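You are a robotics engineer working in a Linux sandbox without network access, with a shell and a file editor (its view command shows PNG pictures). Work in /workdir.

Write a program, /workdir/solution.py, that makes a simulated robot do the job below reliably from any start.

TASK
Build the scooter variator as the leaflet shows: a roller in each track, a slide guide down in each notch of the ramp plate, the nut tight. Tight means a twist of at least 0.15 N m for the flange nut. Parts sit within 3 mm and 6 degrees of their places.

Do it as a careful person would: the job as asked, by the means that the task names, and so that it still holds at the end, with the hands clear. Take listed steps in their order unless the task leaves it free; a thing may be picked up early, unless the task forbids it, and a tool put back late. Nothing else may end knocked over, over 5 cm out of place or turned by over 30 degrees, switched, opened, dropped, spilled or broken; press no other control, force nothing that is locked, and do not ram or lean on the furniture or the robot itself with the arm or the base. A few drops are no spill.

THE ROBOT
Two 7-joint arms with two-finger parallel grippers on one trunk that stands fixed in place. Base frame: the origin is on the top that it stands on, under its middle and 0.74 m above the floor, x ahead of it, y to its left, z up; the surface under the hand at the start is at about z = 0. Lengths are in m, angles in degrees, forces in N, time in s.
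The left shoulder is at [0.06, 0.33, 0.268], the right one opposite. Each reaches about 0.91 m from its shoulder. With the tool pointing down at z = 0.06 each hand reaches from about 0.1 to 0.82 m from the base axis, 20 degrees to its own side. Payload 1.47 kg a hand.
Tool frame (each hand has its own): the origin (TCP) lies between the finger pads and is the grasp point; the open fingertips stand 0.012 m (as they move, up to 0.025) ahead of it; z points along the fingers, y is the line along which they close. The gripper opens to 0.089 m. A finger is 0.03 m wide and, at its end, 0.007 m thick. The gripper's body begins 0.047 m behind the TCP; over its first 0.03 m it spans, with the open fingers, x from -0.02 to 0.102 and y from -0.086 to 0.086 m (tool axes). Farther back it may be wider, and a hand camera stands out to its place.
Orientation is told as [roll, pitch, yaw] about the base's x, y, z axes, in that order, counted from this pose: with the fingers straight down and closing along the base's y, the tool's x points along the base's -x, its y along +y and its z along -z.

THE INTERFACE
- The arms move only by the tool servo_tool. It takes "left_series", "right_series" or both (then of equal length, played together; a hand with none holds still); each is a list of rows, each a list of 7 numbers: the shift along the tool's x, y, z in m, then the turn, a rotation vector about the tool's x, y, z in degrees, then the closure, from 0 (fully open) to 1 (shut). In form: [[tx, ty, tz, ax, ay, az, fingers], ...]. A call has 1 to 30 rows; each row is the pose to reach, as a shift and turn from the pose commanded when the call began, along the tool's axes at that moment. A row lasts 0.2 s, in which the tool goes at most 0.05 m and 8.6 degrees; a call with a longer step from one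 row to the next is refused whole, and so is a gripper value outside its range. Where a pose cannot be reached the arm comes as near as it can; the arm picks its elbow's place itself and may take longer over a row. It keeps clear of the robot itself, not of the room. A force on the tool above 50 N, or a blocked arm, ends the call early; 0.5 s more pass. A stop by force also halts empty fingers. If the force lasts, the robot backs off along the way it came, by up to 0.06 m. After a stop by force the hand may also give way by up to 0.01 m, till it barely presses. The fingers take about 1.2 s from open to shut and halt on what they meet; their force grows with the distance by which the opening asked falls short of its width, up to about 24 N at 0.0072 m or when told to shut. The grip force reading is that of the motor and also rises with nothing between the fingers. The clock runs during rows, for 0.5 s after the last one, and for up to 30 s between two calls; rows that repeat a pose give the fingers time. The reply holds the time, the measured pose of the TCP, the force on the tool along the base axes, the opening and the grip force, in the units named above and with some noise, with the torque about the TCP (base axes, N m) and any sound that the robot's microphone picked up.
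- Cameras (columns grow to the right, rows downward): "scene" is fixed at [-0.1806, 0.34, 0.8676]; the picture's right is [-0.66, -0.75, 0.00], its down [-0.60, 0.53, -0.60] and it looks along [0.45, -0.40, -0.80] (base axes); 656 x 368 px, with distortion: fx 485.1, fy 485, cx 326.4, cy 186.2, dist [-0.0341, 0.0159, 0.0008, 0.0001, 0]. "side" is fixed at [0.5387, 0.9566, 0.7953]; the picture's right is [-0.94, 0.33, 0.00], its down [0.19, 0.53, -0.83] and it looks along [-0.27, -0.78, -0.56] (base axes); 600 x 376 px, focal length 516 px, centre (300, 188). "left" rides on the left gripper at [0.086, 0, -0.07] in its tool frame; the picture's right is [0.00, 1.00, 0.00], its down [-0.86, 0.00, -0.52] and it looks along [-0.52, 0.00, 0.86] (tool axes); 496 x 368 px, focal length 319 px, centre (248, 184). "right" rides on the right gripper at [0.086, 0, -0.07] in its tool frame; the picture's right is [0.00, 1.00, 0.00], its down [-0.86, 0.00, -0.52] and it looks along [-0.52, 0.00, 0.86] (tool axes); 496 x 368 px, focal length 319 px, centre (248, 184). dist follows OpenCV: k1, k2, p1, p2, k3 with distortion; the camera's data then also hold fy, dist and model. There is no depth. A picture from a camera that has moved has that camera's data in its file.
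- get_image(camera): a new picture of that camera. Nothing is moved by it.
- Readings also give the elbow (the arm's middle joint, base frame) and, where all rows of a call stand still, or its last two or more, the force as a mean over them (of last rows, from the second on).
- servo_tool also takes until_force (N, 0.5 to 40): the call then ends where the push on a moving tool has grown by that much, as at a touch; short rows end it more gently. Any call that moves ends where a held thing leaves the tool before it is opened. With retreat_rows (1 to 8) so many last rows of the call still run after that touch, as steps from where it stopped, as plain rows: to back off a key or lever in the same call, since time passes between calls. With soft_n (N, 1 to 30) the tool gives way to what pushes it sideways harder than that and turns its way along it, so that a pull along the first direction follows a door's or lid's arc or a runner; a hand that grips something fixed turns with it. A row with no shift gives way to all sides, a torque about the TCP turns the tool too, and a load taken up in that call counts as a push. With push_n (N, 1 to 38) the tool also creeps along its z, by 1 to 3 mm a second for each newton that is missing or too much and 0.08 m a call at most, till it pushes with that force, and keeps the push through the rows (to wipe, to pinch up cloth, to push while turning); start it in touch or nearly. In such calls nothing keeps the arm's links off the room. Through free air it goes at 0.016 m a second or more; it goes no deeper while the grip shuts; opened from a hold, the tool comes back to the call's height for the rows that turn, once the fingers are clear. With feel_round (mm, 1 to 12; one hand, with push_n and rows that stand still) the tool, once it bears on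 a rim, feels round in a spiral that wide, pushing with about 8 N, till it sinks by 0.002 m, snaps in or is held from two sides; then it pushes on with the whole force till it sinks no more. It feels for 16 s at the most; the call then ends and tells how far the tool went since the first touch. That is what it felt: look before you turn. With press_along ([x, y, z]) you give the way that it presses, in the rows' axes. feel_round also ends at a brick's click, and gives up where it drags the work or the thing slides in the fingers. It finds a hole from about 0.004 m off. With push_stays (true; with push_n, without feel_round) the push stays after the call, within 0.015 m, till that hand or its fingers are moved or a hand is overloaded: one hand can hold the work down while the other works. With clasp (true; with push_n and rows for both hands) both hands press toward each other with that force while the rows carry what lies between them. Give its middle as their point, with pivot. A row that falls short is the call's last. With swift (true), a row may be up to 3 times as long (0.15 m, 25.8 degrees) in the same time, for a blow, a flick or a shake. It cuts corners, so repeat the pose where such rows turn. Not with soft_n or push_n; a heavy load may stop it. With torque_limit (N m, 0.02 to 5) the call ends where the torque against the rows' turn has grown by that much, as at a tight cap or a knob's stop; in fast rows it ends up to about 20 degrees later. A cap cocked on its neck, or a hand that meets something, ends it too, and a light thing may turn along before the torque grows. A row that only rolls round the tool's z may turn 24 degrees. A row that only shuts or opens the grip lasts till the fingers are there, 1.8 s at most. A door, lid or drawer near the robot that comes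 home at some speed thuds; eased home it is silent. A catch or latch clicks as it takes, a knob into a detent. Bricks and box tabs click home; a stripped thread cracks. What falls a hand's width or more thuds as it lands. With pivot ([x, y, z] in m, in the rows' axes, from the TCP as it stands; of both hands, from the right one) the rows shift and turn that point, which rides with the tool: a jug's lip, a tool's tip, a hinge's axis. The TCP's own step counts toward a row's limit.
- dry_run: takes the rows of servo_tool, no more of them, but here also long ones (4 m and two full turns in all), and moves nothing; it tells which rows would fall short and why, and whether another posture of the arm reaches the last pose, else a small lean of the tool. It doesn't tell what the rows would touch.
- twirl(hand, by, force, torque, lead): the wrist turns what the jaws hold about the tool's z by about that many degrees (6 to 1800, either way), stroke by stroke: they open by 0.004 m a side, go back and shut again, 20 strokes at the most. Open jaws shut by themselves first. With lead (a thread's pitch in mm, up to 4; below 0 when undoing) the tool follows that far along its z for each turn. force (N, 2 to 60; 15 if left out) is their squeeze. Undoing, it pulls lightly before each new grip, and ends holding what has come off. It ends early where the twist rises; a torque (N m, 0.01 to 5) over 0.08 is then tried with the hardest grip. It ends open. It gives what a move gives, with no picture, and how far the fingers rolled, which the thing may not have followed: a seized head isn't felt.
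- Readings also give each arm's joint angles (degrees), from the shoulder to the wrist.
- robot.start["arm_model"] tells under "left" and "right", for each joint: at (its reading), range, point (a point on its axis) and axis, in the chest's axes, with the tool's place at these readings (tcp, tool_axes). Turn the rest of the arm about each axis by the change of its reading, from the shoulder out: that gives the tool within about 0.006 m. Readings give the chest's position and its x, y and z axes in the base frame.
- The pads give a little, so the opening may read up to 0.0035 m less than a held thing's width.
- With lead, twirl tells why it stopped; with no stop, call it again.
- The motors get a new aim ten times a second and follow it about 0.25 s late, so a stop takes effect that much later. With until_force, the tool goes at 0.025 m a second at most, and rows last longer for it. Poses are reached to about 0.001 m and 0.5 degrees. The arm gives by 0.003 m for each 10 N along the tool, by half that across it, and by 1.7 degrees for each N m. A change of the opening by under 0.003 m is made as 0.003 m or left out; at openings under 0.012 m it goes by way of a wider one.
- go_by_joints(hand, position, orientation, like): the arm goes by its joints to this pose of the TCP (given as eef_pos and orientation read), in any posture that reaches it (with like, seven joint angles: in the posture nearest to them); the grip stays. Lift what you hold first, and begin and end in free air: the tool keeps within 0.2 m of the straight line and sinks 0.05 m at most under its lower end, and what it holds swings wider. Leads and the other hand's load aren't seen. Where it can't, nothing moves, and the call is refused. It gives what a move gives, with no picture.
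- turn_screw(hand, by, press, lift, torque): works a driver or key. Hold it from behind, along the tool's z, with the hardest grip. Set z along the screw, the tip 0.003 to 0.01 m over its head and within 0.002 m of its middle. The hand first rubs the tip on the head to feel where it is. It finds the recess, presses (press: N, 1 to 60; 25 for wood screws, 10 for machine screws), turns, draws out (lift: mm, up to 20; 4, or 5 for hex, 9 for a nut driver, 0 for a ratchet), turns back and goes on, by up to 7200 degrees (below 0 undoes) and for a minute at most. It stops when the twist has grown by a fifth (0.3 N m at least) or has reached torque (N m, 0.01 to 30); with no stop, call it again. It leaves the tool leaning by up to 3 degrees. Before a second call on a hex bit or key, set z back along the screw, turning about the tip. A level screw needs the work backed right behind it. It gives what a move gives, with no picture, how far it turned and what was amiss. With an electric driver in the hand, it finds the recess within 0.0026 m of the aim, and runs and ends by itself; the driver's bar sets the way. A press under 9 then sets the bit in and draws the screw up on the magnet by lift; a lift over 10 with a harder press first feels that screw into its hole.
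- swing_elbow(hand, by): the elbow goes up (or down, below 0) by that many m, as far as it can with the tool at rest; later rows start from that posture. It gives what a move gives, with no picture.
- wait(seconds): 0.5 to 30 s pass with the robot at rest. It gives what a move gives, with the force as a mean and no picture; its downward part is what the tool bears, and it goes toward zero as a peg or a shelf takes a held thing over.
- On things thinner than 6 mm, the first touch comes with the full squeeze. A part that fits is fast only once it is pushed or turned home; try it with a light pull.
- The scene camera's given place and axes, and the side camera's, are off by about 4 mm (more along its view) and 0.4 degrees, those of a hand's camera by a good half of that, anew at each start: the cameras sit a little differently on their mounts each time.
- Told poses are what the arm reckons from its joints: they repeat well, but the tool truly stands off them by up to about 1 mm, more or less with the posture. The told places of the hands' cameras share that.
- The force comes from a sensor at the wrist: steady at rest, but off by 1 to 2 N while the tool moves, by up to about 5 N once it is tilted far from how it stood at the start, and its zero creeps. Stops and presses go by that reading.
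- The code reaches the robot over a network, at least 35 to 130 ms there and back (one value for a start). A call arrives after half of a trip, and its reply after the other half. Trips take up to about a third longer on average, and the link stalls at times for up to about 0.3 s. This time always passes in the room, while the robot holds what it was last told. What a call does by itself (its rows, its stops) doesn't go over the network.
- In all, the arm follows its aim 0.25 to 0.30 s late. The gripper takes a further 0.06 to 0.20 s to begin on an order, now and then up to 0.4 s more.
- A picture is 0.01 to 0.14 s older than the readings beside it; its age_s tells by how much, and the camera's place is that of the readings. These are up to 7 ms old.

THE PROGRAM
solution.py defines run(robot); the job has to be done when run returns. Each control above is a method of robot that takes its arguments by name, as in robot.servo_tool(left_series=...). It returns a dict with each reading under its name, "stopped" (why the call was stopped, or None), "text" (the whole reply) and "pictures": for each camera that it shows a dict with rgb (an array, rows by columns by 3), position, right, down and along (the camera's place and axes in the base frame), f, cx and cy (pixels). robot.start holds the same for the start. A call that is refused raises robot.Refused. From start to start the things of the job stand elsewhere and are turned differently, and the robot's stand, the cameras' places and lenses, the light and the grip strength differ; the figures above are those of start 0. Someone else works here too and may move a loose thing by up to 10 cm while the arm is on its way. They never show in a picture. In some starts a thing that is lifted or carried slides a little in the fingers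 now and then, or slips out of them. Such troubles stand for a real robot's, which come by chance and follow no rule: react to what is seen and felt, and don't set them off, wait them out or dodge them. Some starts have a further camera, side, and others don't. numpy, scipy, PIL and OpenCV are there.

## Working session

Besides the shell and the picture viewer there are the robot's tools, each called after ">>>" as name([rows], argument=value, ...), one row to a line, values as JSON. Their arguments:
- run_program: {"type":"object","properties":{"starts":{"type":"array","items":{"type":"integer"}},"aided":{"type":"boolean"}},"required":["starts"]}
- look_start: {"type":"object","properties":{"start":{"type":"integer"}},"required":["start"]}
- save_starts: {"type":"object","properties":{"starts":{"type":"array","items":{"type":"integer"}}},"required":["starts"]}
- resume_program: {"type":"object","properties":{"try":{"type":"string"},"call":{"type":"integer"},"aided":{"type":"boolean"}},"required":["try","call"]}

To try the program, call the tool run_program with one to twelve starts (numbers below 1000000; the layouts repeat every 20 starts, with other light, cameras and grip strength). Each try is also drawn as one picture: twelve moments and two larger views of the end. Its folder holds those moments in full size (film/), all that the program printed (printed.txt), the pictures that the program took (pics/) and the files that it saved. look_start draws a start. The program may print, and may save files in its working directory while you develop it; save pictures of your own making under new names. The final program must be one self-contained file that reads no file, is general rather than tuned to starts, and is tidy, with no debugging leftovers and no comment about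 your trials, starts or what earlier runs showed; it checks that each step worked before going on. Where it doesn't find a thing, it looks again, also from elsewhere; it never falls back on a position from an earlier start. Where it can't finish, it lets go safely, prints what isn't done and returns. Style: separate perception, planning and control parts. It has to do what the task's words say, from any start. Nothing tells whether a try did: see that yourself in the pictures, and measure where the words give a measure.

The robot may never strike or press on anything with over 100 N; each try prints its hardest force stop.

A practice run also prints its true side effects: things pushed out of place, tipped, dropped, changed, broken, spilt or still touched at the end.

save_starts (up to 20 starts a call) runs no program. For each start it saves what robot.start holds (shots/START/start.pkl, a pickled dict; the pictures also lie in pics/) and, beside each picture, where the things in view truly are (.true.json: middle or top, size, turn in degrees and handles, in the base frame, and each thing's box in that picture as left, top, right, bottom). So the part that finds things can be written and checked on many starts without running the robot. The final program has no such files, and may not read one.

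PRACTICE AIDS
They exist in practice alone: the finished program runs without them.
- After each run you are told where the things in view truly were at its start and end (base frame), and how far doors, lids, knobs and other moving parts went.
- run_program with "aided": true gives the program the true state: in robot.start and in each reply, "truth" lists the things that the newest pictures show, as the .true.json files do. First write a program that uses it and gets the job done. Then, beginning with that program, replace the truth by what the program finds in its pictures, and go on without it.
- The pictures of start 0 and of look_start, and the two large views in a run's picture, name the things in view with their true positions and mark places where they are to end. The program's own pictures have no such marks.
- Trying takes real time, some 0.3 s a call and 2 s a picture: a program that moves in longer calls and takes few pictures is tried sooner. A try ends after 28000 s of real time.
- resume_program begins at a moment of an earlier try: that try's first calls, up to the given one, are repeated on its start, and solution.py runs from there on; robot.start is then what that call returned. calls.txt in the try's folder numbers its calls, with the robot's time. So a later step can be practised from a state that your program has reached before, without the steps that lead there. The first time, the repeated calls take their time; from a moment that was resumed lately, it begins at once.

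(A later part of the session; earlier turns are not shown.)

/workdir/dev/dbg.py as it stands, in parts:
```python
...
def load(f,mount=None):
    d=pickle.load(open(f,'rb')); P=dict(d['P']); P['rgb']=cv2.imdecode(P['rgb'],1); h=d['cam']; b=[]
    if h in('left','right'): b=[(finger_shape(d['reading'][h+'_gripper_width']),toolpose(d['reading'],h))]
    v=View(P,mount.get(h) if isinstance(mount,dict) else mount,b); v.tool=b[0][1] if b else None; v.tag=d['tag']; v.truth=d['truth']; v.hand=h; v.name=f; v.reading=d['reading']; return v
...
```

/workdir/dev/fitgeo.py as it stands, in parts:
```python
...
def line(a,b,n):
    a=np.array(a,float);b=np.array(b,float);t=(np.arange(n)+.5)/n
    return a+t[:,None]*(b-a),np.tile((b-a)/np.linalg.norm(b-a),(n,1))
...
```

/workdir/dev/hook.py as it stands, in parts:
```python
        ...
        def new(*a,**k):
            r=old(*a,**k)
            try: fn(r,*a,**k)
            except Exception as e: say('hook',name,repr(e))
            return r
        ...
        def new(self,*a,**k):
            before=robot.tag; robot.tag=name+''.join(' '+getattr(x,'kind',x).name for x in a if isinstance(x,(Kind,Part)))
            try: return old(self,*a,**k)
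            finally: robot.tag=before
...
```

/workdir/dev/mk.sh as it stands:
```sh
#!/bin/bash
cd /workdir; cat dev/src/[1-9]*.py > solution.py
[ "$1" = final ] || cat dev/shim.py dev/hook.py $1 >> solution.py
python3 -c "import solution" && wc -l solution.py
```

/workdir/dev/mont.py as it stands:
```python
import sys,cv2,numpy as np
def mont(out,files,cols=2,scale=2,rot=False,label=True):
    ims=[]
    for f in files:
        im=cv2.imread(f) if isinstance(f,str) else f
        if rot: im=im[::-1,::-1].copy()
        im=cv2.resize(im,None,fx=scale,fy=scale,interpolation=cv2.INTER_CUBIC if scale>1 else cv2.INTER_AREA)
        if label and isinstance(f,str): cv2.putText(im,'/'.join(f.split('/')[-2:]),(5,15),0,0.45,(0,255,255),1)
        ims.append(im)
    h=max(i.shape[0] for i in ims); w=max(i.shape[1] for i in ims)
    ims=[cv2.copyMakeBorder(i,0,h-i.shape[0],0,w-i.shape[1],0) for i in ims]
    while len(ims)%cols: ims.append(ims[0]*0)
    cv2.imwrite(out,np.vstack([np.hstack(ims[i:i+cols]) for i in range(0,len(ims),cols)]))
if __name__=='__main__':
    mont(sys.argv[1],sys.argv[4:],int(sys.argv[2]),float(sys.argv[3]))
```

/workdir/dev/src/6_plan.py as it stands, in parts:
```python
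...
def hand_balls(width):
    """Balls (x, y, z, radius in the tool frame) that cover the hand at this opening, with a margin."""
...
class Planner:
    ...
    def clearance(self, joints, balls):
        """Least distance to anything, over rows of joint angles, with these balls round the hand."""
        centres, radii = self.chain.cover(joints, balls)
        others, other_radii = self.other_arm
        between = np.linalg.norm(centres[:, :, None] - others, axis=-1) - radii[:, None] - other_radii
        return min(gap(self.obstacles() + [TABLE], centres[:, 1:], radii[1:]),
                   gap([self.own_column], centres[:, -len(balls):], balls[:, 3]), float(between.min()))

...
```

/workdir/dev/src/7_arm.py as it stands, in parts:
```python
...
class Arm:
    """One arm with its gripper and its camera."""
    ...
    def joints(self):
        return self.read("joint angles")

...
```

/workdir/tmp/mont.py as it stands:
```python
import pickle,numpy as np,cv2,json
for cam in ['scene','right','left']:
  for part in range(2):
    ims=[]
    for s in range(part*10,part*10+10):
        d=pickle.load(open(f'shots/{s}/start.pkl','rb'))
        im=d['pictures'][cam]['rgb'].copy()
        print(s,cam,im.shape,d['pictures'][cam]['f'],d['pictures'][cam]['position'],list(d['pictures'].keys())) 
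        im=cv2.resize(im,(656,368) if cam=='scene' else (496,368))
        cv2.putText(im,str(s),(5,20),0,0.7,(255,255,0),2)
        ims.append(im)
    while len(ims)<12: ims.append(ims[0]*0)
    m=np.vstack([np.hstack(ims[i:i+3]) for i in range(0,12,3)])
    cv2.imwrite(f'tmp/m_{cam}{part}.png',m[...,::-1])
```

View /workdir/tmp/m.png

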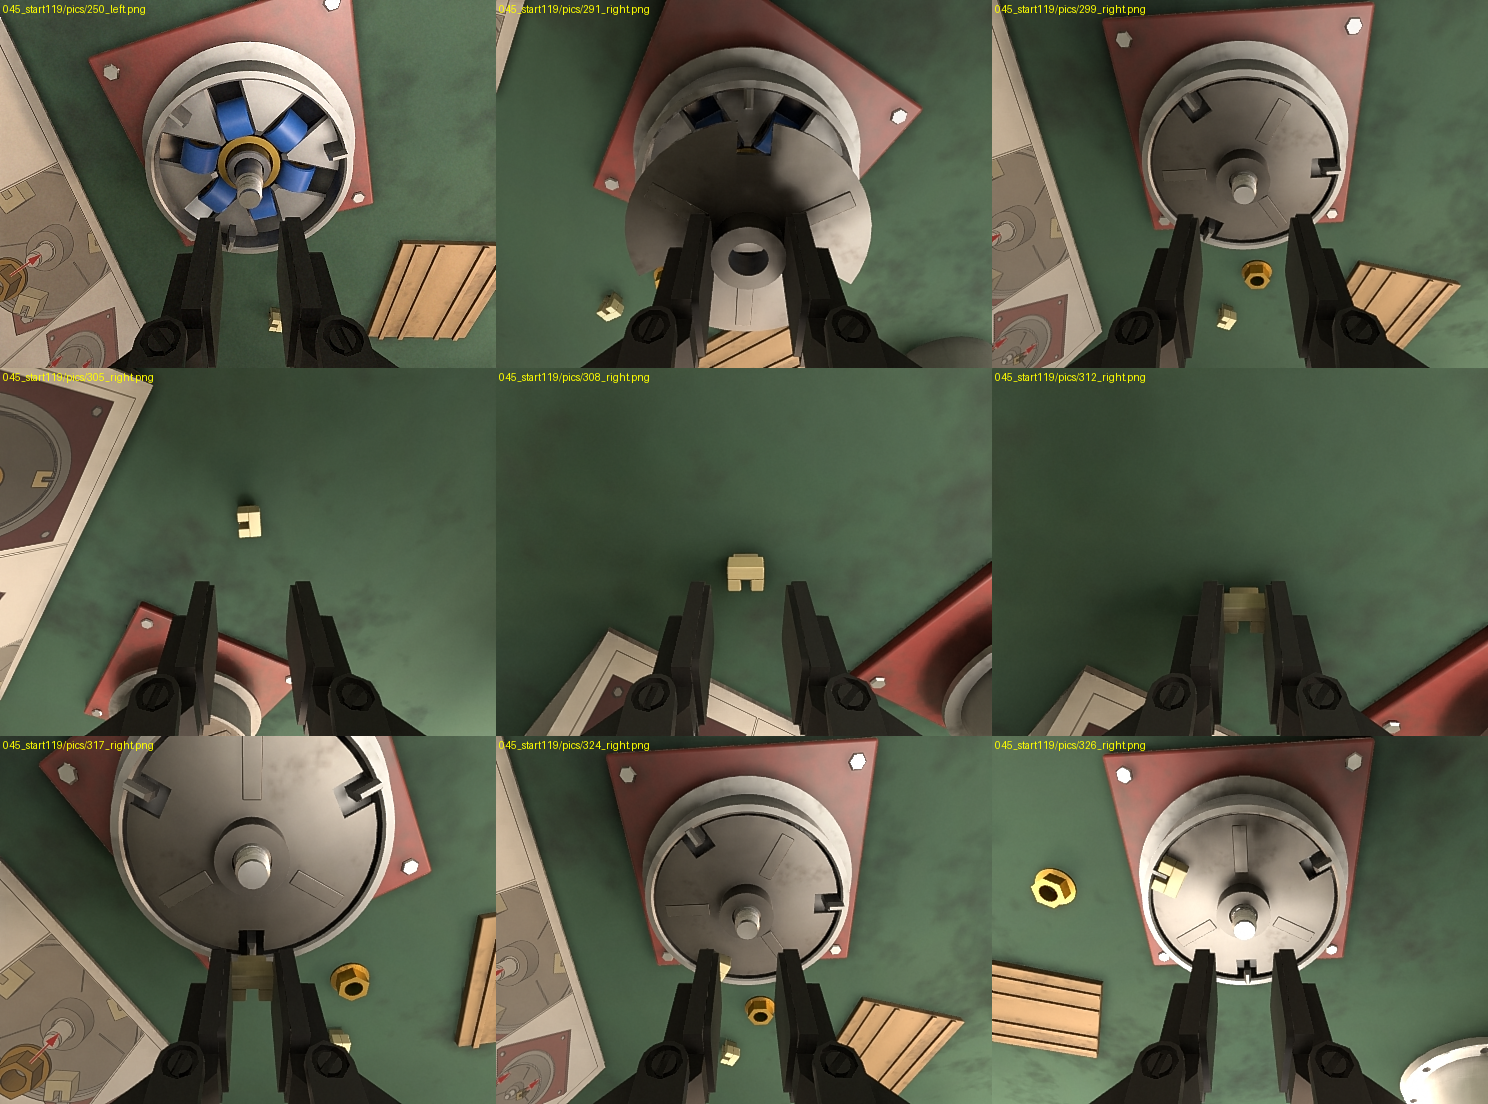

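```bash
cd /workdir && cat > tmp/rect.py <<'E'
import json,sys,numpy as np,cv2
from PIL import Image, ImageDraw
d=sys.argv[1]; fs=sys.argv[2:]
xs=np.arange(0.62,0.22,-0.001); ys=np.arange(0.1,-0.45,-0.001)
X,Y=np.meshgrid(xs,ys,indexing='ij')
ims=[]
for f in fs:
    j=json.load(open(f'{d}/{f}.json')); a=np.array(Image.open(f'{d}/{f}.png').convert('RGB'))
    P=np.dstack([X,Y,0*X])-j['position']
    z=P@j['along']; u=P@j['right']/z*j['f']+j['cx']; v=P@j['down']/z*j['f']+j['cy']
    u[z<0]=-1
    im=Image.fromarray(cv2.remap(a,u.astype('f'),v.astype('f'),cv2.INTER_LINEAR))
    D=ImageDraw.Draw(im); D.text((3,3),f,fill=(255,255,0))
    for x in (0.4,0.45): D.line((0,(0.62-x)*1000,550,(0.62-x)*1000),fill=(255,0,0))
    for y in (0,-0.1,-0.2,-0.3): D.line(((0.1-y)*1000,0,(0.1-y)*1000,400),fill=(255,0,0))
    ims.append(im)
M=Image.new('RGB',(550*3,400*((len(ims)+2)//3)))
for i,im in enumerate(ims): M.paste(im,(550*(i%3),400*(i//3)))
M.save('tmp/m.png')
E
python3 tmp/rect.py runs/045_start119/pics 016_right 254_left 259_right 291_right 299_right 305_right; cat dev/hook.py dev/shim.py; sed -n 1,80p dev/dbg.py
```

```text
_run=run
def _fmt(p): return f"{(p.p*1e3).round(1).tolist()} {Rotation.from_matrix(p.R).as_rotvec(degrees=True).round(1).tolist()}"
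def run(robot):
    robot=Logged(robot); G=globals()
    def say(*a): robot.f.write('   # '+' '.join(map(str,a))+'\n'); robot.f.flush()
    def hook(name,fn):
        old=G[name]
        def new(*a,**k):
            r=old(*a,**k)
            try: fn(r,*a,**k)
            except Exception as e: say('hook',name,repr(e))
            return r
        G[name]=new
    def rel(a,b): return f"d{((a.p-b.p)*1e3).round(1).tolist()} r{Rotation.from_matrix(a.R@b.R.T).as_rotvec(degrees=True).round(1).tolist()}"
    hook('identify',lambda r,views,kind,*a,**k: len(views)<5 and say('locate' if len(views)<3 else 'stray',kind.name,_fmt(r.pose),round(r.score,2)))
    hook('settle',lambda r,*a: say('settle',r.kind.name,round(r.score,2)))
    hook('refit_held',lambda r,view,held,tool,lifted: say('held' if lifted else 'grip',held.kind.name,(held.pose.p*1e3).round(1),rel(r.pose,held.pose),round(r.score,2)))
    hook('refit_seated',lambda r,views,kind,seat,*a: say('seated',kind.name,rel(r.pose,seat),round(r.score,2)))
    hook('plan_turn',lambda r,*a: say('turn',r and (r.arm.hand,_fmt(r.tool),round(r.width,4),r.play,r.turning)))
    hook('find_pulley',lambda r,*a: say('pulley',_fmt(r[0]),round(r[1],2)))
    hook('calibrate',lambda r,*a: say('calib',_fmt(r[0]),round(r[1],2)))
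    G['print']=lambda *a: (say('PRINT',*a),__builtins__['print'](*a) if isinstance(__builtins__,dict) else __builtins__.print(*a))
    def tagged(cls,name):
        old=getattr(cls,name)
        def new(self,*a,**k):
            before=robot.tag; robot.tag=name+''.join(' '+getattr(x,'kind',x).name for x in a if isinstance(x,(Kind,Part)))
            try: return old(self,*a,**k)
            finally: robot.tag=before
        setattr(cls,name,new)
    for n in [n for n in vars(Job) if not n.startswith('_') and callable(vars(Job)[n]) and not isinstance(vars(Job)[n],staticmethod)]: tagged(Job,n)
    om=Arm.move
    def move(self,pose,*a,**k):
        r=om(self,pose,*a,**k); say('off',((self.pose.p-pose.p)*1e3).round(1).tolist()); return r
    Arm.move=move
    ou=Bench.map_table
    def update(self,*a,**k):
        ou(self,*a,**k); say('loose',[(p.kind.name[:6],(p.pose.p*1e3).round().astype(int).tolist(),float(round(p.score,2))) for p in self.loose])
    Bench.map_table=update
    _run(robot)


# ---- development only ----
import pickle as _pickle, time as _time
class Logged:
    def __init__(s,robot): s.r=robot; s.start=robot.start; s.Refused=robot.Refused; s.last=robot.start; s.n=0; s.f=open('log.txt','w'); s.tag=''; s.calls=0
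    def __getattr__(s,name):
        def call(**kw):
            s.calls+=1
            try: o=getattr(s.r,name)(**kw)
            except s.r.Refused as e:
                s.f.write(f'{s.calls} {name} REFUSED {e} {kw}\n'); s.f.flush(); raise
            if name=='get_image':
                s.n+=1; c=kw['camera']; P=dict(o['pictures'][c]); P['rgb']=cv2.imencode('.png',P['rgb'])[1]
                _pickle.dump(dict(P=P,cam=c,tag=s.tag,truth=o.get('truth'),reading={k:v for k,v in s.last.items() if k not in('pictures','text')}),open(f'v{s.n:03d}.pkl','wb'))
                s.f.write(f'{s.calls} picture {s.n} {c} {s.tag}\n')
            elif name!='dry_run':
                s.last=o; h=kw.get('hand') or ('left' if 'left_series' in kw else 'right')
                extra={k:v for k,v in kw.items() if k not in('hand','like','position','orientation') and 'series' not in k}
                s.f.write(f"{s.calls} t={o['t']} {name[:5]} {h[0]} {o[h+'_eef_pos']} {o[h+'_orientation']} F{o[h+'_wrist_force']} w={o[h+'_gripper_width']} J{np.round(o[h+'_joint angles']).astype(int).tolist()} {extra or ''} {o.get('fingers rolled','')} {o['stopped'] or ''}\n")
            s.f.flush(); return o
        return call
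import sys,os,glob,pickle,time,numpy as np,cv2
sys.path.insert(0,'/workdir/dev')
from mont import mont
np.set_printoptions(precision=4,suppress=True,linewidth=170)
for _f in sorted(glob.glob('/workdir/dev/src/[1-8]*.py')): exec(compile(open(_f).read(),_f,'exec'))
def toolpose(o,h): return Pose(np.array(o[h+'_eef_pos']),Rotation.from_euler('xyz',o[h+'_orientation'],degrees=True).as_matrix()@DOWN)
def draw(view,things,scale=2,crop=None,gain=1):
    im=cv2.resize(np.clip(view.rgb[...,::-1]*float(gain),0,255).astype(np.uint8),None,fx=scale,fy=scale,interpolation=cv2.INTER_CUBIC); al=[]
    for shape,pose in things:
        px=view.edges(shape,pose)[1]; al.append(px)
        for u in (px+0.5)*scale-0.5: cv2.circle(im,tuple((u*16).astype(int)),14,(0,0,255),-1,cv2.LINE_AA,4)
    if crop:
        c=((np.vstack(al).mean(0) if len(np.vstack(al)) else view.centre)*scale).astype(int)+crop; im=cv2.copyMakeBorder(im,crop,crop,crop,crop,0); c=np.clip(c,crop,[im.shape[1]-crop,im.shape[0]-crop]); im=im[c[1]-crop:c[1]+crop,c[0]-crop:c[0]+crop].copy()
    return im
def label(im,t): cv2.putText(im,str(t),(4,14),0,0.45,(0,255,255),1); return im
def load(f,mount=None):
    d=pickle.load(open(f,'rb')); P=dict(d['P']); P['rgb']=cv2.imdecode(P['rgb'],1); h=d['cam']; b=[]
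    if h in('left','right'): b=[(finger_shape(d['reading'][h+'_gripper_width']),toolpose(d['reading'],h))]
    v=View(P,mount.get(h) if isinstance(mount,dict) else mount,b); v.tool=b[0][1] if b else None; v.tag=d['tag']; v.truth=d['truth']; v.hand=h; v.name=f; v.reading=d['reading']; return v
def loadall(d,tag='',mount=None): return [v for v in (load(f,mount) for f in sorted(glob.glob(d+'/v*.pkl'))) if v.tag.startswith(tag)]
def sheet(V,out='tmp/a.png',cols=4,scale=1): mont(out,[label(np.ascontiguousarray(v.rgb[:368,:496,::-1]),v.name[5:]+' '+v.tag) for v in V],cols,scale)
KIND={'steel sleeve':'sleeve','roller weight':'roller','ramp plate':'plate','slide guide':'guide','flange nut':'nut'}
KD={'sleeve':SLEEVE,'roller':ROLLER,'plate':PLATE,'guide':GUIDE,'nut':NUT}; SH={k:v.shape for k,v in KD.items()}
def truepose(t):
    k=KIND[t['name']]; p=Pose.level(*t['centre'],t['yaw'])
    if k=='roller' and t['tilt']>45: p=Pose(p.p,p.R@turn(90,'x'))
    return p
def truths(V):
    T={}
    for v in V:
        for t in v.truth or []:
            if t['name'] in KIND: T[(t['name'],tuple(t['centre']))]=(KIND[t['name']],truepose(t))
    return list(T.values())
RUNS=sorted(glob.glob('/workdir/runs/01[234]_*'))
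def cal(d):
    c=pickle.load(open('/workdir/tmp/cal.pkl','rb'))[d]; return {h:Pose(*c[h][:2]) for h in c},{h:Pose(*c[h][2:]) for h in c}
def runcal(d):
    f='/workdir/tmp/cal_'+os.path.basename(d)+'.pkl'
    if os.path.exists(f): c=pickle.load(open(f,'rb')); return {h:Pose(*c[h][:2]) for h in c},{h:Pose(*c[h][2:]) for h in c}
    P,M={}, {}; A=[v for v in map(load,sorted(glob.glob(d+'/v*.pkl'))[:20]) if v.tag.startswith(('calib','look_into'))]
    for h in('left','right'):
        V=[v for v in A if v.hand==h][:4]; P[h],s,M[h]=calibrate(V,Pose.level(*np.mean([v.tool.p[:2] for v in V],0),0,0))
    pickle.dump({h:(P[h].p,P[h].R,M[h].p,M[h].R) for h in P},open(f,'wb')); return P,M
import re,types
def offjob(d,line=None,tags=('look_over','survey')):
    """A Job for planning offline, with the bench of the run's last survey before this log line."""
    n=int(d.split('start')[-1]); st=pickle.load(open(f'/workdir/shots/{n%20}/start.pkl','rb'))
    job=Job(types.SimpleNamespace(start=st,Refused=KeyError)); P,Mt=runcal(d); L=open(d+'/log.txt').read().splitlines()[:line]
    pics=[int(m[1]) for l in L if (m:=re.match(r'\d+ picture (\d+) \w+ (look_over|survey)',l))]; last=[pics.pop()]
    while pics and last[-1]-pics[-1]==1: last.append(pics.pop())
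    job.bench.pulley=P['left']
    for a in job.arms:
        job.pulley[a]=P[a.hand]; a.mount=Mt[a.hand]; s=a.chain.side; a.aim=Pose.tool(0.33,s*0.36,0.32,-110*s)
        a.reading=dict(st); a.reading.update({a.hand+'_joint angles':a.chain.solve(a.aim),a.hand+'_eef_pos':a.aim.p,a.hand+'_orientation':[0,0,-110*s],a.hand+'_gripper_width':0.03})
    job.views=[load(d+f'/v{i:03d}.pkl',Mt) for i in last]
    return job
def why(arm,joints,balls):
    pts,_,R=arm.chain.forward(joints); links,lr=arm.chain.balls(joints); hand=pts[:,7:]+balls[:,:3]@R.transpose(0,2,1); obs=arm.planner.obstacles()+[TABLE,arm.planner.own_column]; out=[]
    for name,c,r in (('link',links[:,1:],lr[1:]),('hand',hand,balls[:,3])):
        g=np.array([(distances([o],c)-r).min(0) for o in (obs[:-1] if name=='link' else obs)]); i,j=np.unravel_index(g.argmin(),g.shape); out.append(f'{name}{j} ob{i}/{len(obs)} {g.min()*1e3:.0f}')
    return outTraceback (most recent call last):
  File "/workdir/tmp/rect.py", line 8, in <module>
    j=json.load(open(f'{d}/{f}.json')); a=np.array(Image.open(f'{d}/{f}.png').convert('RGB'))
                ~~~~^^^^^^^^^^^^^^^^^
FileNotFoundError: [Errno 2] No such file or directory: 'runs/045_start119/pics/016_right.json'
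```

View /workdir/tmp/m.png

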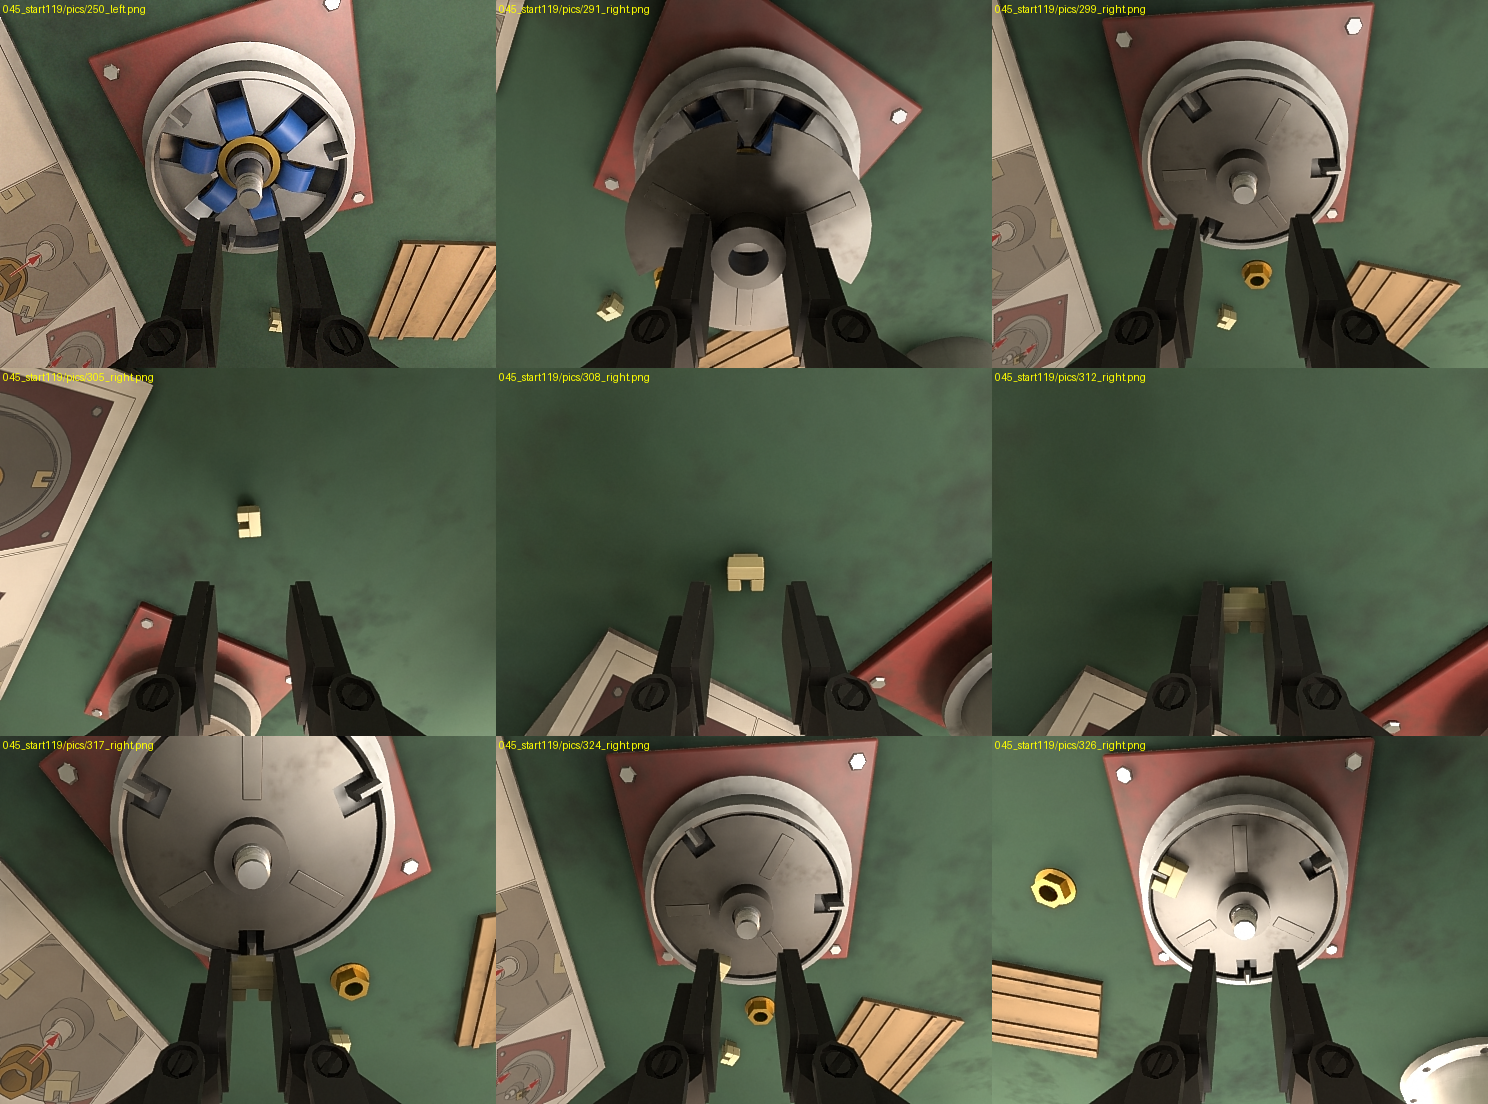

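```bash
cd /workdir && ls runs/045_start119/pics | grep png | head -14 | tr '\n' ' '; F=$(ls runs/045_start119/pics | grep right.png | sed -n 3p); python3 tmp/rect.py runs/045_start119/pics ${F%.png} 254_left 259_right 291_right 299_right 305_right
```

```text
000_left.png 000_right.png 000_scene.png 000_side.png 006_left.png 009_left.png 012_left.png 014_left.png 017_right.png 019_right.png 022_right.png 024_right.png 027_left.png 029_left.png 
```

View /workdir/tmp/m.png

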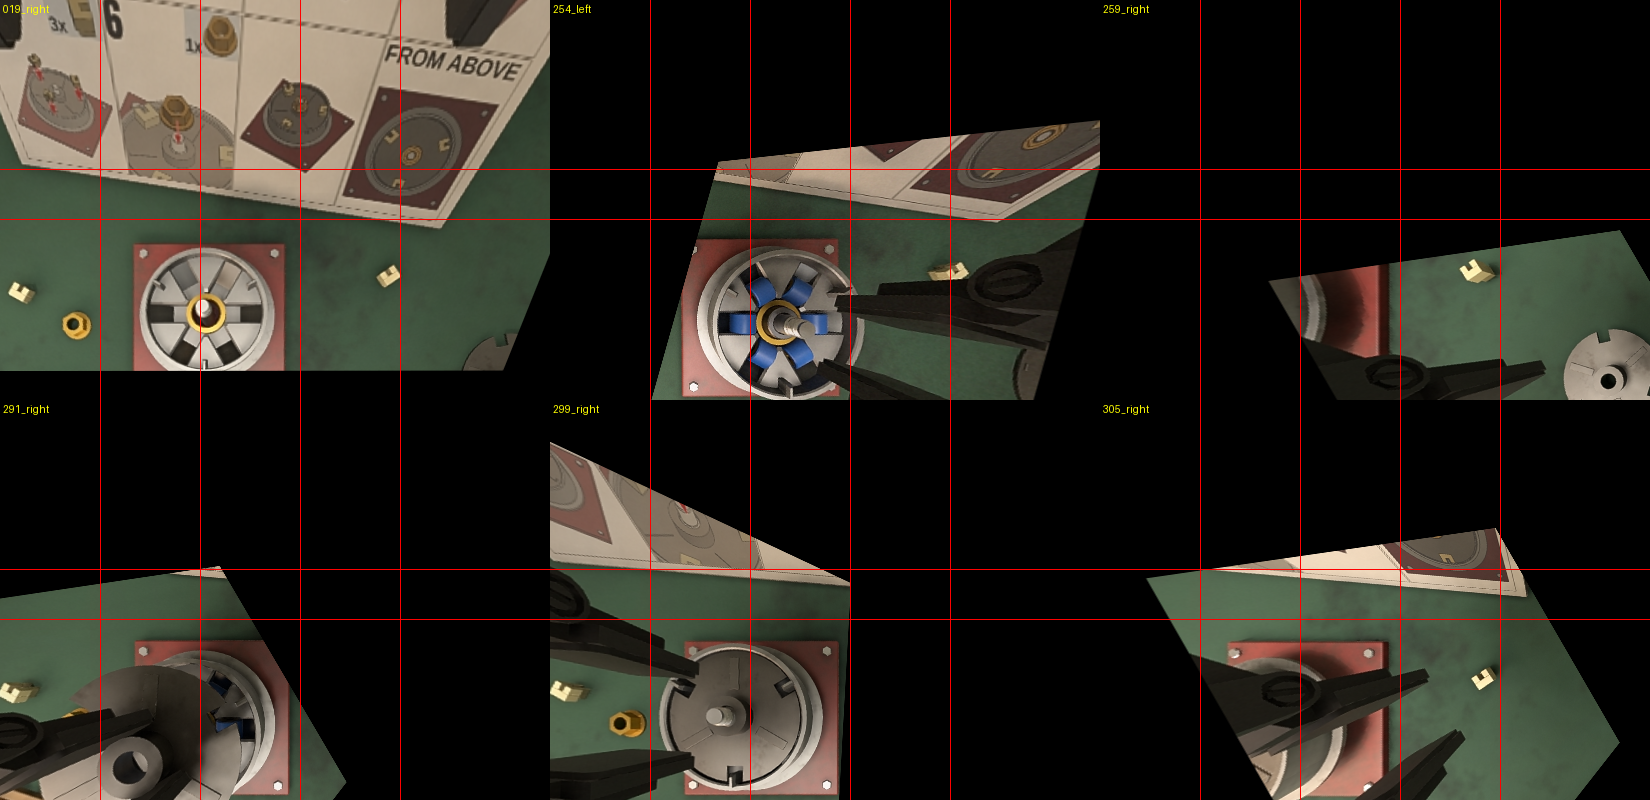

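```bash
cd /workdir && cat > dev/watchleaf.py <<'E'
_run2=run
def run(robot):
    og=Arm._go
    def go(self,joints,*a,**k):
        flip=abs(joints[4])>5 or abs(self.joints[4])>5
        r=og(self,joints,*a,**k)
        if flip:
            o=robot.get_image(camera='scene')
            self.robot.f.write(f"   # LEAF {[(t['centre'],t['yaw']) for t in o.get('truth') or [] if t['name']=='leaflet']} want {joints.round().tolist()} clear {self.planner.clearance(self.joints,self.hand_balls()):.3f}\n")
        return r
    Arm._go=go
    _run2(robot)
E
dev/mk.sh dev/watchleaf.py; python3 - <<'E'
import json,glob
for f in glob.glob('/workdir/shots/19/pics/*scene*.true.json')+glob.glob('/workdir/shots/0/pics/*scene*.true.json'):
    j=json.load(open(f)); j=j if isinstance(j,list) else j.get('things',j)
    print([t for t in j if t['name']=='leaflet'])
E
```

```text
1862 solution.py
[{'name': 'leaflet', 'centre': [0.523, -0.146, 0.133], 'size': [0.42, 0.193, 0.265], 'yaw': -99.0, 'tilt': 0, 'foot_top_z': [0.0, 0.265], 'box': [120, 0, 295, 231]}]
[{'name': 'leaflet', 'centre': [0.566, -0.015, 0.133], 'size': [0.42, 0.193, 0.265], 'yaw': -90.0, 'tilt': 0, 'foot_top_z': [0.0, 0.265], 'box': [100, 20, 322, 212]}]
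```

>>> run_program(starts=[119], aided=true)

```text
start 119: the program ran to its end; ended at 975 s after 531 calls; force stops 0; side effects: none; picture: runs/046_start119/film.png
truly, at the start (base frame, m): steel sleeve middle [0.107, -0.089, 0.021], turned -12.0 degrees; roller weight middle [0.169, 0.139, 0.016], turned -18.0 degrees; roller weight middle [0.155, 0.097, 0.016], turned -18.0 degrees; roller weight middle [0.141, 0.055, 0.016], turned -18.0 degrees; roller weight middle [0.223, 0.121, 0.016], turned 162.0 degrees; roller weight middle [0.209, 0.079, 0.016], turned 162.0 degrees; roller weight middle [0.196, 0.037, 0.016], turned 162.0 degrees; ramp plate middle [0.243, -0.41, 0.007], turned 133.0 degrees; slide guide middle [0.346, -0.285, 0.009], turned 34.0 degrees; slide guide middle [0.442, 0.152, 0.009], turned 2.0 degrees; slide guide middle [0.33, 0.073, 0.009], turned -29.0 degrees; flange nut middle [0.299, 0.022, 0.006], turned 90.0 degrees; leaflet middle [0.523, -0.146, 0.133], turned -99.0 degrees; roller board middle [0.182, 0.088, 0.004], turned -108.0 degrees; new brake pad middle [0.345, 0.456, 0.031], turned -90.0 degrees
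truly, at the end (base frame, m): steel sleeve middle [0.305, -0.11, 0.029], turned 17.0 degrees; roller weight middle [0.281, -0.096, 0.04], turned 150.0 degrees; roller weight middle [0.329, -0.096, 0.04], turned 30.0 degrees; roller weight middle [0.305, -0.137, 0.04], turned -90.0 degrees; roller weight middle [0.305, -0.083, 0.04], turned 91.0 degrees; roller weight middle [0.329, -0.124, 0.04], turned -29.0 degrees; roller weight middle [0.281, -0.123, 0.04], turned 30.0 degrees; ramp plate middle [0.305, -0.11, 0.057], turned 60.0 degrees; slide guide middle [0.325, -0.074, 0.053], turned 60.0 degrees; slide guide middle [0.326, -0.145, 0.053], turned -60.0 degrees; slide guide middle [0.263, -0.11, 0.053], turned 180.0 degrees; flange nut middle [0.305, -0.11, 0.07], turned 14.0 degrees; leaflet middle [0.536, -0.125, 0.133], turned -95.0 degrees; leaflet middle [0.573, 0.57, 0.133], turned -90.0 degrees; roller board middle [0.182, 0.088, 0.004], turned -108.0 degrees
Setback: stopped (right hand): the held thing left the tool; the commanded pose is now the measured one.
Setback: stopped (left hand): the held thing left the tool; the commanded pose is now the measured one.
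The variator is built and its nut is tight.
```

```bash
cd /workdir && cp tmp/final_v1.py solution.py; grep -n -B1 LEAF runs/046_start119/log.txt | cut -c1-220
```

```text
1-1 t=2.0 go_by r [0.4306, -0.1692, 0.3204] [-0.1, 0.0, -16.4] F[0.0, -0.1, 0.1] w=0.0888 J[24, -15, 0, 117, 0, 78, -140]   
2:   # LEAF [([0.523, -0.146, 0.133], -99.0)] want [23.0, -15.0, -0.0, 117.0, 0.0, 78.0, -140.0] clear 0.061
--
5-4 t=10.2 go_by l [0.3301, 0.3196, 0.3198] [-0.1, -0.1, 90.0] F[-0.1, 0.0, 0.0] w=0.0888 J[3, -41, -1, 137, -1, 84, -87]   
6:   # LEAF [([0.523, -0.146, 0.133], -99.0)] want [2.0, -41.0, 0.0, 137.0, 0.0, 84.0, -88.0] clear 0.060
--
106-82 t=160.1 go_by l [0.3698, 0.1914, 0.2827] [9.0, -15.1, -122.4] F[-0.3, 0.2, 0.1] w=0.0888 J[17, -32, -3, 139, 16, 69, 68]   
107:   # LEAF [([0.523, -0.146, 0.133], -99.0)] want [18.0, -32.0, -4.0, 140.0, 16.0, 68.0, 68.0] clear 0.108
108-83 t=161.6 go_by l [0.3331, 0.0372, 0.2451] [11.6, -28.6, -127.0] F[-0.4, 0.5, 1.3] w=0.0888 J[41, -22, -6, 142, 33, 53, 72]   
109:   # LEAF [([0.523, -0.146, 0.133], -99.0)] want [43.0, -22.0, -8.0, 142.0, 33.0, 53.0, 72.0] clear 0.148
110-84 t=163.1 go_by l [0.2506, -0.0675, 0.1906] [6.5, -35.9, -123.1] F[-0.5, 0.8, 1.8] w=0.0888 J[64, -12, -9, 144, 50, 38, 76]   
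111:   # LEAF [([0.523, -0.146, 0.133], -99.0)] want [67.0, -13.0, -12.0, 145.0, 49.0, 37.0, 77.0] clear 0.083
112-85 t=164.5 go_by l [0.1526, -0.1053, 0.1198] [0.1, -33.4, -114.9] F[-0.6, 1.0, 1.1] w=0.0888 J[87, -3, -12, 147, 66, 22, 81]   
113:   # LEAF [([0.523, -0.146, 0.133], -99.0)] want [91.0, -3.0, -16.0, 147.0, 66.0, 22.0, 81.0] clear 0.022
--
128-94 t=178.9 go_by l [0.1733, -0.0737, 0.1444] [3.5, -30.9, -127.0] F[-0.5, 0.4, 0.7] w=0.0231 J[73, -11, -5, 149, 50, 31, 80]   
129:   # LEAF [([0.523, -0.146, 0.133], -99.0)] want [75.0, -11.0, -7.0, 149.0, 49.0, 31.0, 81.0] clear 0.054
130-95 t=180.2 go_by l [0.1986, -0.024, 0.1579] [5.3, -24.0, -135.9] F[-0.5, 0.2, 0.0] w=0.0231 J[66, -18, -6, 152, 32, 39, 81]   
131:   # LEAF [([0.523, -0.146, 0.133], -99.0)] want [65.0, -18.0, -5.0, 152.0, 33.0, 39.0, 81.0] clear 0.078
132-96 t=181.6 go_by l [0.2302, 0.0425, 0.1638] [4.4, -13.5, -141.8] F[-0.4, 0.0, -0.4] w=0.0231 J[57, -25, -5, 154, 15, 47, 81]   
133:   # LEAF [([0.523, -0.146, 0.133], -99.0)] want [55.0, -25.0, -2.0, 154.0, 16.0, 48.0, 81.0] clear 0.093
134-97 t=182.9 go_by l [0.2644, 0.1257, 0.1695] [-0.1, 0.0, -144.4] F[-0.1, 0.0, -1.4] w=0.0231 J[46, -33, -1, 157, 0, 56, 81]   
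135:   # LEAF [([0.523, -0.146, 0.133], -99.0)] want [45.0, -33.0, 0.0, 156.0, 0.0, 56.0, 81.0] clear 0.096
--
137-99 t=187.2 go_by l [0.3516, 0.1807, 0.1269] [-0.2, 54.4, -84.9] F[-0.5, -0.3, -2.6] w=0.0231 J[33, 17, 16, 122, -32, 92, 160]   
138:   # LEAF [] want [33.0, 17.0, 16.0, 122.0, -32.0, 92.0, 160.0] clear 0.084
--
146-104 t=196.9 go_by l [0.3502, 0.2009, 0.1153] [-0.1, -0.1, -149.9] F[-0.4, 0.0, -0.2] w=0.0327 J[23, -19, 1, 157, 1, 43, 54]   
147:   # LEAF [] want [24.0, -19.0, 0.0, 157.0, 0.0, 42.0, 54.0] clear 0.065
--
537-349 t=594.8 go_by r [0.3171, -0.3798, 0.1463] [-17.3, -9.4, 97.8] F[0.2, 0.0, 0.5] w=0.0399 J[-19, -49, -4, 174, 19, 46, 50]   
538:   # LEAF [([0.523, -0.146, 0.133], -99.0), ([0.573, 0.57, 0.133], -90.0)] want [-19.0, -50.0, -4.0, 174.0, 19.0, 46.0, 50.0] clear 0.109
539-350 t=596.1 go_by r [0.3754, -0.3809, 0.1853] [-24.8, -26.6, 73.5] F[0.2, 0.0, 0.8] w=0.0399 J[-13, -46, -8, 171, 36, 35, 65]   
540:   # LEAF [([0.523, -0.146, 0.133], -99.0), ([0.573, 0.57, 0.133], -90.0)] want [-14.0, -46.0, -8.0, 171.0, 37.0, 35.0, 65.0] clear 0.095
541-351 t=597.5 go_by r [0.4141, -0.4098, 0.2138] [-16.8, -44.8, 41.6] F[0.1, 0.1, 0.8] w=0.0399 J[-9, -42, -12, 168, 56, 24, 78]   
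542:   # LEAF [([0.523, -0.146, 0.133], -99.0), ([0.573, 0.57, 0.133], -90.0)] want [-9.0, -42.0, -13.0, 168.0, 55.0, 24.0, 79.0] clear 0.085
543-352 t=598.8 go_by r [0.4275, -0.4532, 0.2194] [11.5, -51.2, -7.5] F[0.2, 0.4, 0.7] w=0.0399 J[-3, -38, -17, 165, 74, 12, 92]   
544:   # LEAF [([0.523, -0.146, 0.133], -99.0), ([0.573, 0.57, 0.133], -90.0)] want [-3.0, -38.0, -17.0, 165.0, 73.0, 13.0, 93.0] clear 0.085
545-353 t=600.2 go_by r [0.4165, -0.4937, 0.2032] [34.9, -39.2, -52.5] F[0.2, 0.2, 0.7] w=0.0399 J[0, -33, -20, 162, 91, 2, 108]   
546:   # LEAF [([0.523, -0.146, 0.133], -99.0), ([0.573, 0.57, 0.133], -90.0)] want [2.0, -33.0, -21.0, 162.0, 92.0, 1.0, 107.0] clear 0.101
547-354 t=601.6 go_by r [0.3832, -0.5147, 0.1713] [39.0, -20.1, -82.9] F[0.5, -0.4, 0.7] w=0.0399 J[8, -30, -27, 159, 110, -10, 121]   
548:   # LEAF [([0.573, 0.57, 0.133], -90.0), ([0.523, -0.146, 0.133], -99.0)] want [7.0, -29.0, -25.0, 160.0, 110.0, -10.0, 121.0] clear 0.113
549-355 t=602.9 go_by r [0.3349, -0.5081, 0.138] [31.2, -4.1, -110.0] F[0.5, 0.0, 0.8] w=0.0399 J[11, -25, -29, 157, 129, -21, 134]   
550:   # LEAF [([0.573, 0.57, 0.133], -90.0), ([0.523, -0.146, 0.133], -99.0)] want [12.0, -25.0, -29.0, 157.0, 128.0, -21.0, 135.0] clear 0.103
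551-356 t=604.2 go_by r [0.2842, -0.4707, 0.1166] [16.4, 3.4, -138.9] F[0.2, 0.0, 1.0] w=0.0399 J[13, -20, -30, 154, 149, -32, 147]   
552:   # LEAF [([0.573, 0.57, 0.133], -90.0), ([0.523, -0.146, 0.133], -99.0)] want [17.0, -21.0, -34.0, 154.0, 147.0, -32.0, 150.0] clear 0.086
553-357 t=605.6 go_by r [0.2425, -0.4097, 0.1164] [0.0, 0.1, -167.2] F[0.3, 0.4, 0.7] w=0.0399 J[19, -16, -36, 151, 166, -43, 162]   
554:   # LEAF [([0.523, -0.146, 0.133], -99.0), ([0.573, 0.57, 0.133], -90.0)] want [22.0, -17.0, -38.0, 151.0, 165.0, -44.0, 164.0] clear 0.061
--
571-366 t=620.7 go_by r [0.2404, -0.4094, 0.1598] [-0.2, 0.0, -175.5] F[0.2, 0.0, -1.4] w=0.0279 J[19, -23, -33, 148, 165, -53, 173]   
572:   # LEAF [([0.523, -0.146, 0.133], -99.0), ([0.573, 0.57, 0.133], -90.0)] want [18.0, -23.0, -32.0, 148.0, 165.0, -53.0, 173.0] clear 0.055
573-367 t=622.0 go_by r [0.3081, -0.4572, 0.1618] [17.6, 5.3, -147.8] F[0.2, 0.2, -1.4] w=0.0279 J[20, -23, -28, 148, 148, -41, 164]   
574:   # LEAF [([0.523, -0.146, 0.133], -99.0), ([0.573, 0.57, 0.133], -90.0)] want [22.0, -23.0, -29.0, 148.0, 146.0, -41.0, 165.0] clear 0.111
575-368 t=623.3 go_by r [0.3929, -0.4632, 0.1866] [34.0, 1.1, -118.3] F[0.2, 0.0, -1.2] w=0.0279 J[20, -22, -23, 148, 131, -28, 155]   
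576:   # LEAF [([0.523, -0.146, 0.133], -99.0), ([0.573, 0.57, 0.133], -90.0)] want [24.0, -23.0, -26.0, 149.0, 128.0, -30.0, 158.0] clear 0.067
577-369 t=624.7 go_by r [0.4699, -0.4187, 0.2221] [44.5, -10.4, -88.5] F[0.2, 0.0, -1.2] w=0.0279 J[25, -22, -21, 148, 113, -17, 147]   
578:   # LEAF [([0.523, -0.146, 0.133], -99.0), ([0.573, 0.57, 0.133], -90.0)] want [27.0, -23.0, -22.0, 149.0, 110.0, -18.0, 150.0] clear 0.035
579-370 t=626.4 go_by r [0.5164, -0.3337, 0.2515] [46.7, -25.5, -58.3] F[0.4, -0.1, -1.3] w=0.0279 J[30, -22, -18, 149, 94, -7, 139]   
580:   # LEAF [([0.534, -0.126, 0.133], -96.0), ([0.573, 0.57, 0.133], -90.0)] want [29.0, -23.0, -18.0, 149.0, 92.0, -7.0, 142.0] clear 0.017
581-371 t=627.8 go_by r [0.5187, -0.2309, 0.2635] [37.8, -38.6, -22.2] F[0.4, -0.1, -1.3] w=0.0279 J[31, -22, -14, 150, 74, 5, 132]   
582:   # LEAF [([0.536, -0.125, 0.133], -95.0), ([0.573, 0.57, 0.133], -90.0)] want [32.0, -23.0, -15.0, 150.0, 73.0, 5.0, 134.0] clear 0.013
583-372 t=629.1 go_by r [0.4803, -0.1411, 0.2519] [18.6, -42.6, 21.3] F[0.4, -0.2, -1.3] w=0.0276 J[32, -22, -8, 150, 57, 17, 124]   
584:   # LEAF [([0.536, -0.125, 0.133], -95.0), ([0.573, 0.57, 0.133], -90.0)] want [34.0, -23.0, -11.0, 150.0, 55.0, 17.0, 126.0] clear 0.039
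585-373 t=630.5 go_by r [0.415, -0.0853, 0.2222] [1.8, -34.1, 62.2] F[0.3, -0.2, -1.3] w=0.0276 J[35, -22, -5, 150, 38, 29, 117]   
586:   # LEAF [([0.536, -0.125, 0.133], -95.0), ([0.573, 0.57, 0.133], -90.0)] want [37.0, -22.0, -7.0, 150.0, 37.0, 28.0, 118.0] clear 0.076
587-374 t=631.9 go_by r [0.3484, -0.0778, 0.1853] [-4.5, -18.1, 94.2] F[0.2, 0.0, -1.5] w=0.0276 J[38, -22, -2, 151, 19, 39, 109]   
588:   # LEAF [([0.536, -0.125, 0.133], -95.0), ([0.573, 0.57, 0.133], -90.0)] want [40.0, -22.0, -4.0, 151.0, 18.0, 40.0, 110.0] clear 0.066
589-375 t=633.2 go_by r [0.3038, -0.1097, 0.1573] [0.2, 0.1, 120.3] F[0.3, 0.1, -1.5] w=0.0273 J[38, -22, 4, 151, 2, 51, 100]   
590:   # LEAF [([0.536, -0.125, 0.133], -95.0), ([0.573, 0.57, 0.133], -90.0)] want [42.0, -22.0, -0.0, 151.0, 0.0, 51.0, 102.0] clear 0.049
--
609-386 t=647.7 go_by r [0.3047, -0.1109, 0.1352] [0.2, 0.1, 176.9] F[0.4, 0.0, 0.5] w=0.0327 J[42, -20, 0, 153, 0, 47, 45]   
610:   # LEAF [([0.536, -0.125, 0.133], -95.0), ([0.573, 0.57, 0.133], -90.0)] want [42.0, -20.0, -0.0, 153.0, 0.0, 46.0, 45.0] clear 0.036
--
788-492 t=961.1 go_by l [0.3051, -0.1106, 0.2364] [-0.1, 0.0, -52.1] F[-0.2, -0.3, -0.1] w=0.0351 J[58, 6, 4, 108, 0, 66, -171]   
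789:   # LEAF [([0.536, -0.125, 0.133], -95.0)] want [61.0, 6.0, -0.0, 108.0, 0.0, 66.0, -171.0] clear 0.057
```

```bash
cd /workdir && cat > tmp/leaf.py <<'E'
import json,sys,numpy as np,cv2,glob
from PIL import Image, ImageDraw
ims=[]
for s,c in ((19,'scene'),(19,'side'),(12,'scene'),(12,'side')):
    f=f'shots/{s}/pics/000_{c}'
    try: j=json.load(open(f+'.json'))
    except Exception as e: print(e); continue
    T=json.load(open(f+'.true.json')); T=T if isinstance(T,list) else T['things']
    im=Image.open(f+'.png').convert('RGB'); k=2; im=im.resize((im.width*k,im.height*k),Image.BICUBIC); D=ImageDraw.Draw(im)
    def pr(p):
        P=np.array(p)-j['position']; z=P@j['along']; return ((P@j['right']/z*j['f']+j['cx'])*k,(P@j['down']/z*j['f']+j['cy'])*k)
    for t in T:
        if t['name']!='leaflet': continue
        print(s,c,t)
        a=np.radians(t['yaw']); ex=np.array([np.cos(a),np.sin(a),0]); ey=np.array([-np.sin(a),np.cos(a),0]); c0=np.array(t['centre'])*[1,1,0]
        w,d,h=t['size']
        for sl,col in ((np.degrees(np.arctan2(h,d)),(255,0,0)),(62,(0,255,0)),(70,(0,128,255))):
            b=[c0+sg*w/2*ex-d/2*ey for sg in (1,-1)]; tp=[p+ey*h/np.tan(np.radians(sl))+[0,0,h] for p in b]
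            D.line([pr(p) for p in (b[0],b[1],tp[1],tp[0],b[0])],fill=col)
        if abs(t['centre'][1])<0.3: cc=pr(t['centre'])
    ims.append(im.crop((int(cc[0])-300,int(cc[1])-270,int(cc[0])+300,int(cc[1])+270)))
M=Image.new('RGB',(1200,1080))
for i,im in enumerate(ims): M.paste(im,(600*(i%2),540*(i//2)))
M.save('tmp/m.png')
E
python3 tmp/leaf.py; ls shots/19/pics
```

```text
19 scene {'name': 'leaflet', 'centre': [0.523, -0.146, 0.133], 'size': [0.42, 0.193, 0.265], 'yaw': -99.0, 'tilt': 0, 'foot_top_z': [0.0, 0.265], 'box': [120, 0, 295, 231]}
19 side {'name': 'leaflet', 'centre': [0.523, -0.146, 0.133], 'size': [0.42, 0.193, 0.265], 'yaw': -99.0, 'tilt': 0, 'foot_top_z': [0.0, 0.265], 'box': [24, 84, 183, 351]}
12 scene {'name': 'leaflet', 'centre': [0.551, 0.045, 0.133], 'size': [0.42, 0.193, 0.265], 'yaw': -76.0, 'tilt': 0, 'foot_top_z': [0.0, 0.265], 'box': [121, 40, 322, 274]}
12 side {'name': 'leaflet', 'centre': [0.551, 0.045, 0.133], 'size': [0.42, 0.193, 0.265], 'yaw': -76.0, 'tilt': 0, 'foot_top_z': [0.0, 0.265], 'box': [153, 111, 307, 321]}
000_left.json
000_left.png
000_left.true.json
000_right.json
000_right.png
000_right.true.json
000_scene.json
000_scene.png
000_scene.true.json
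000_side.json
000_side.png
000_side.true.json
```

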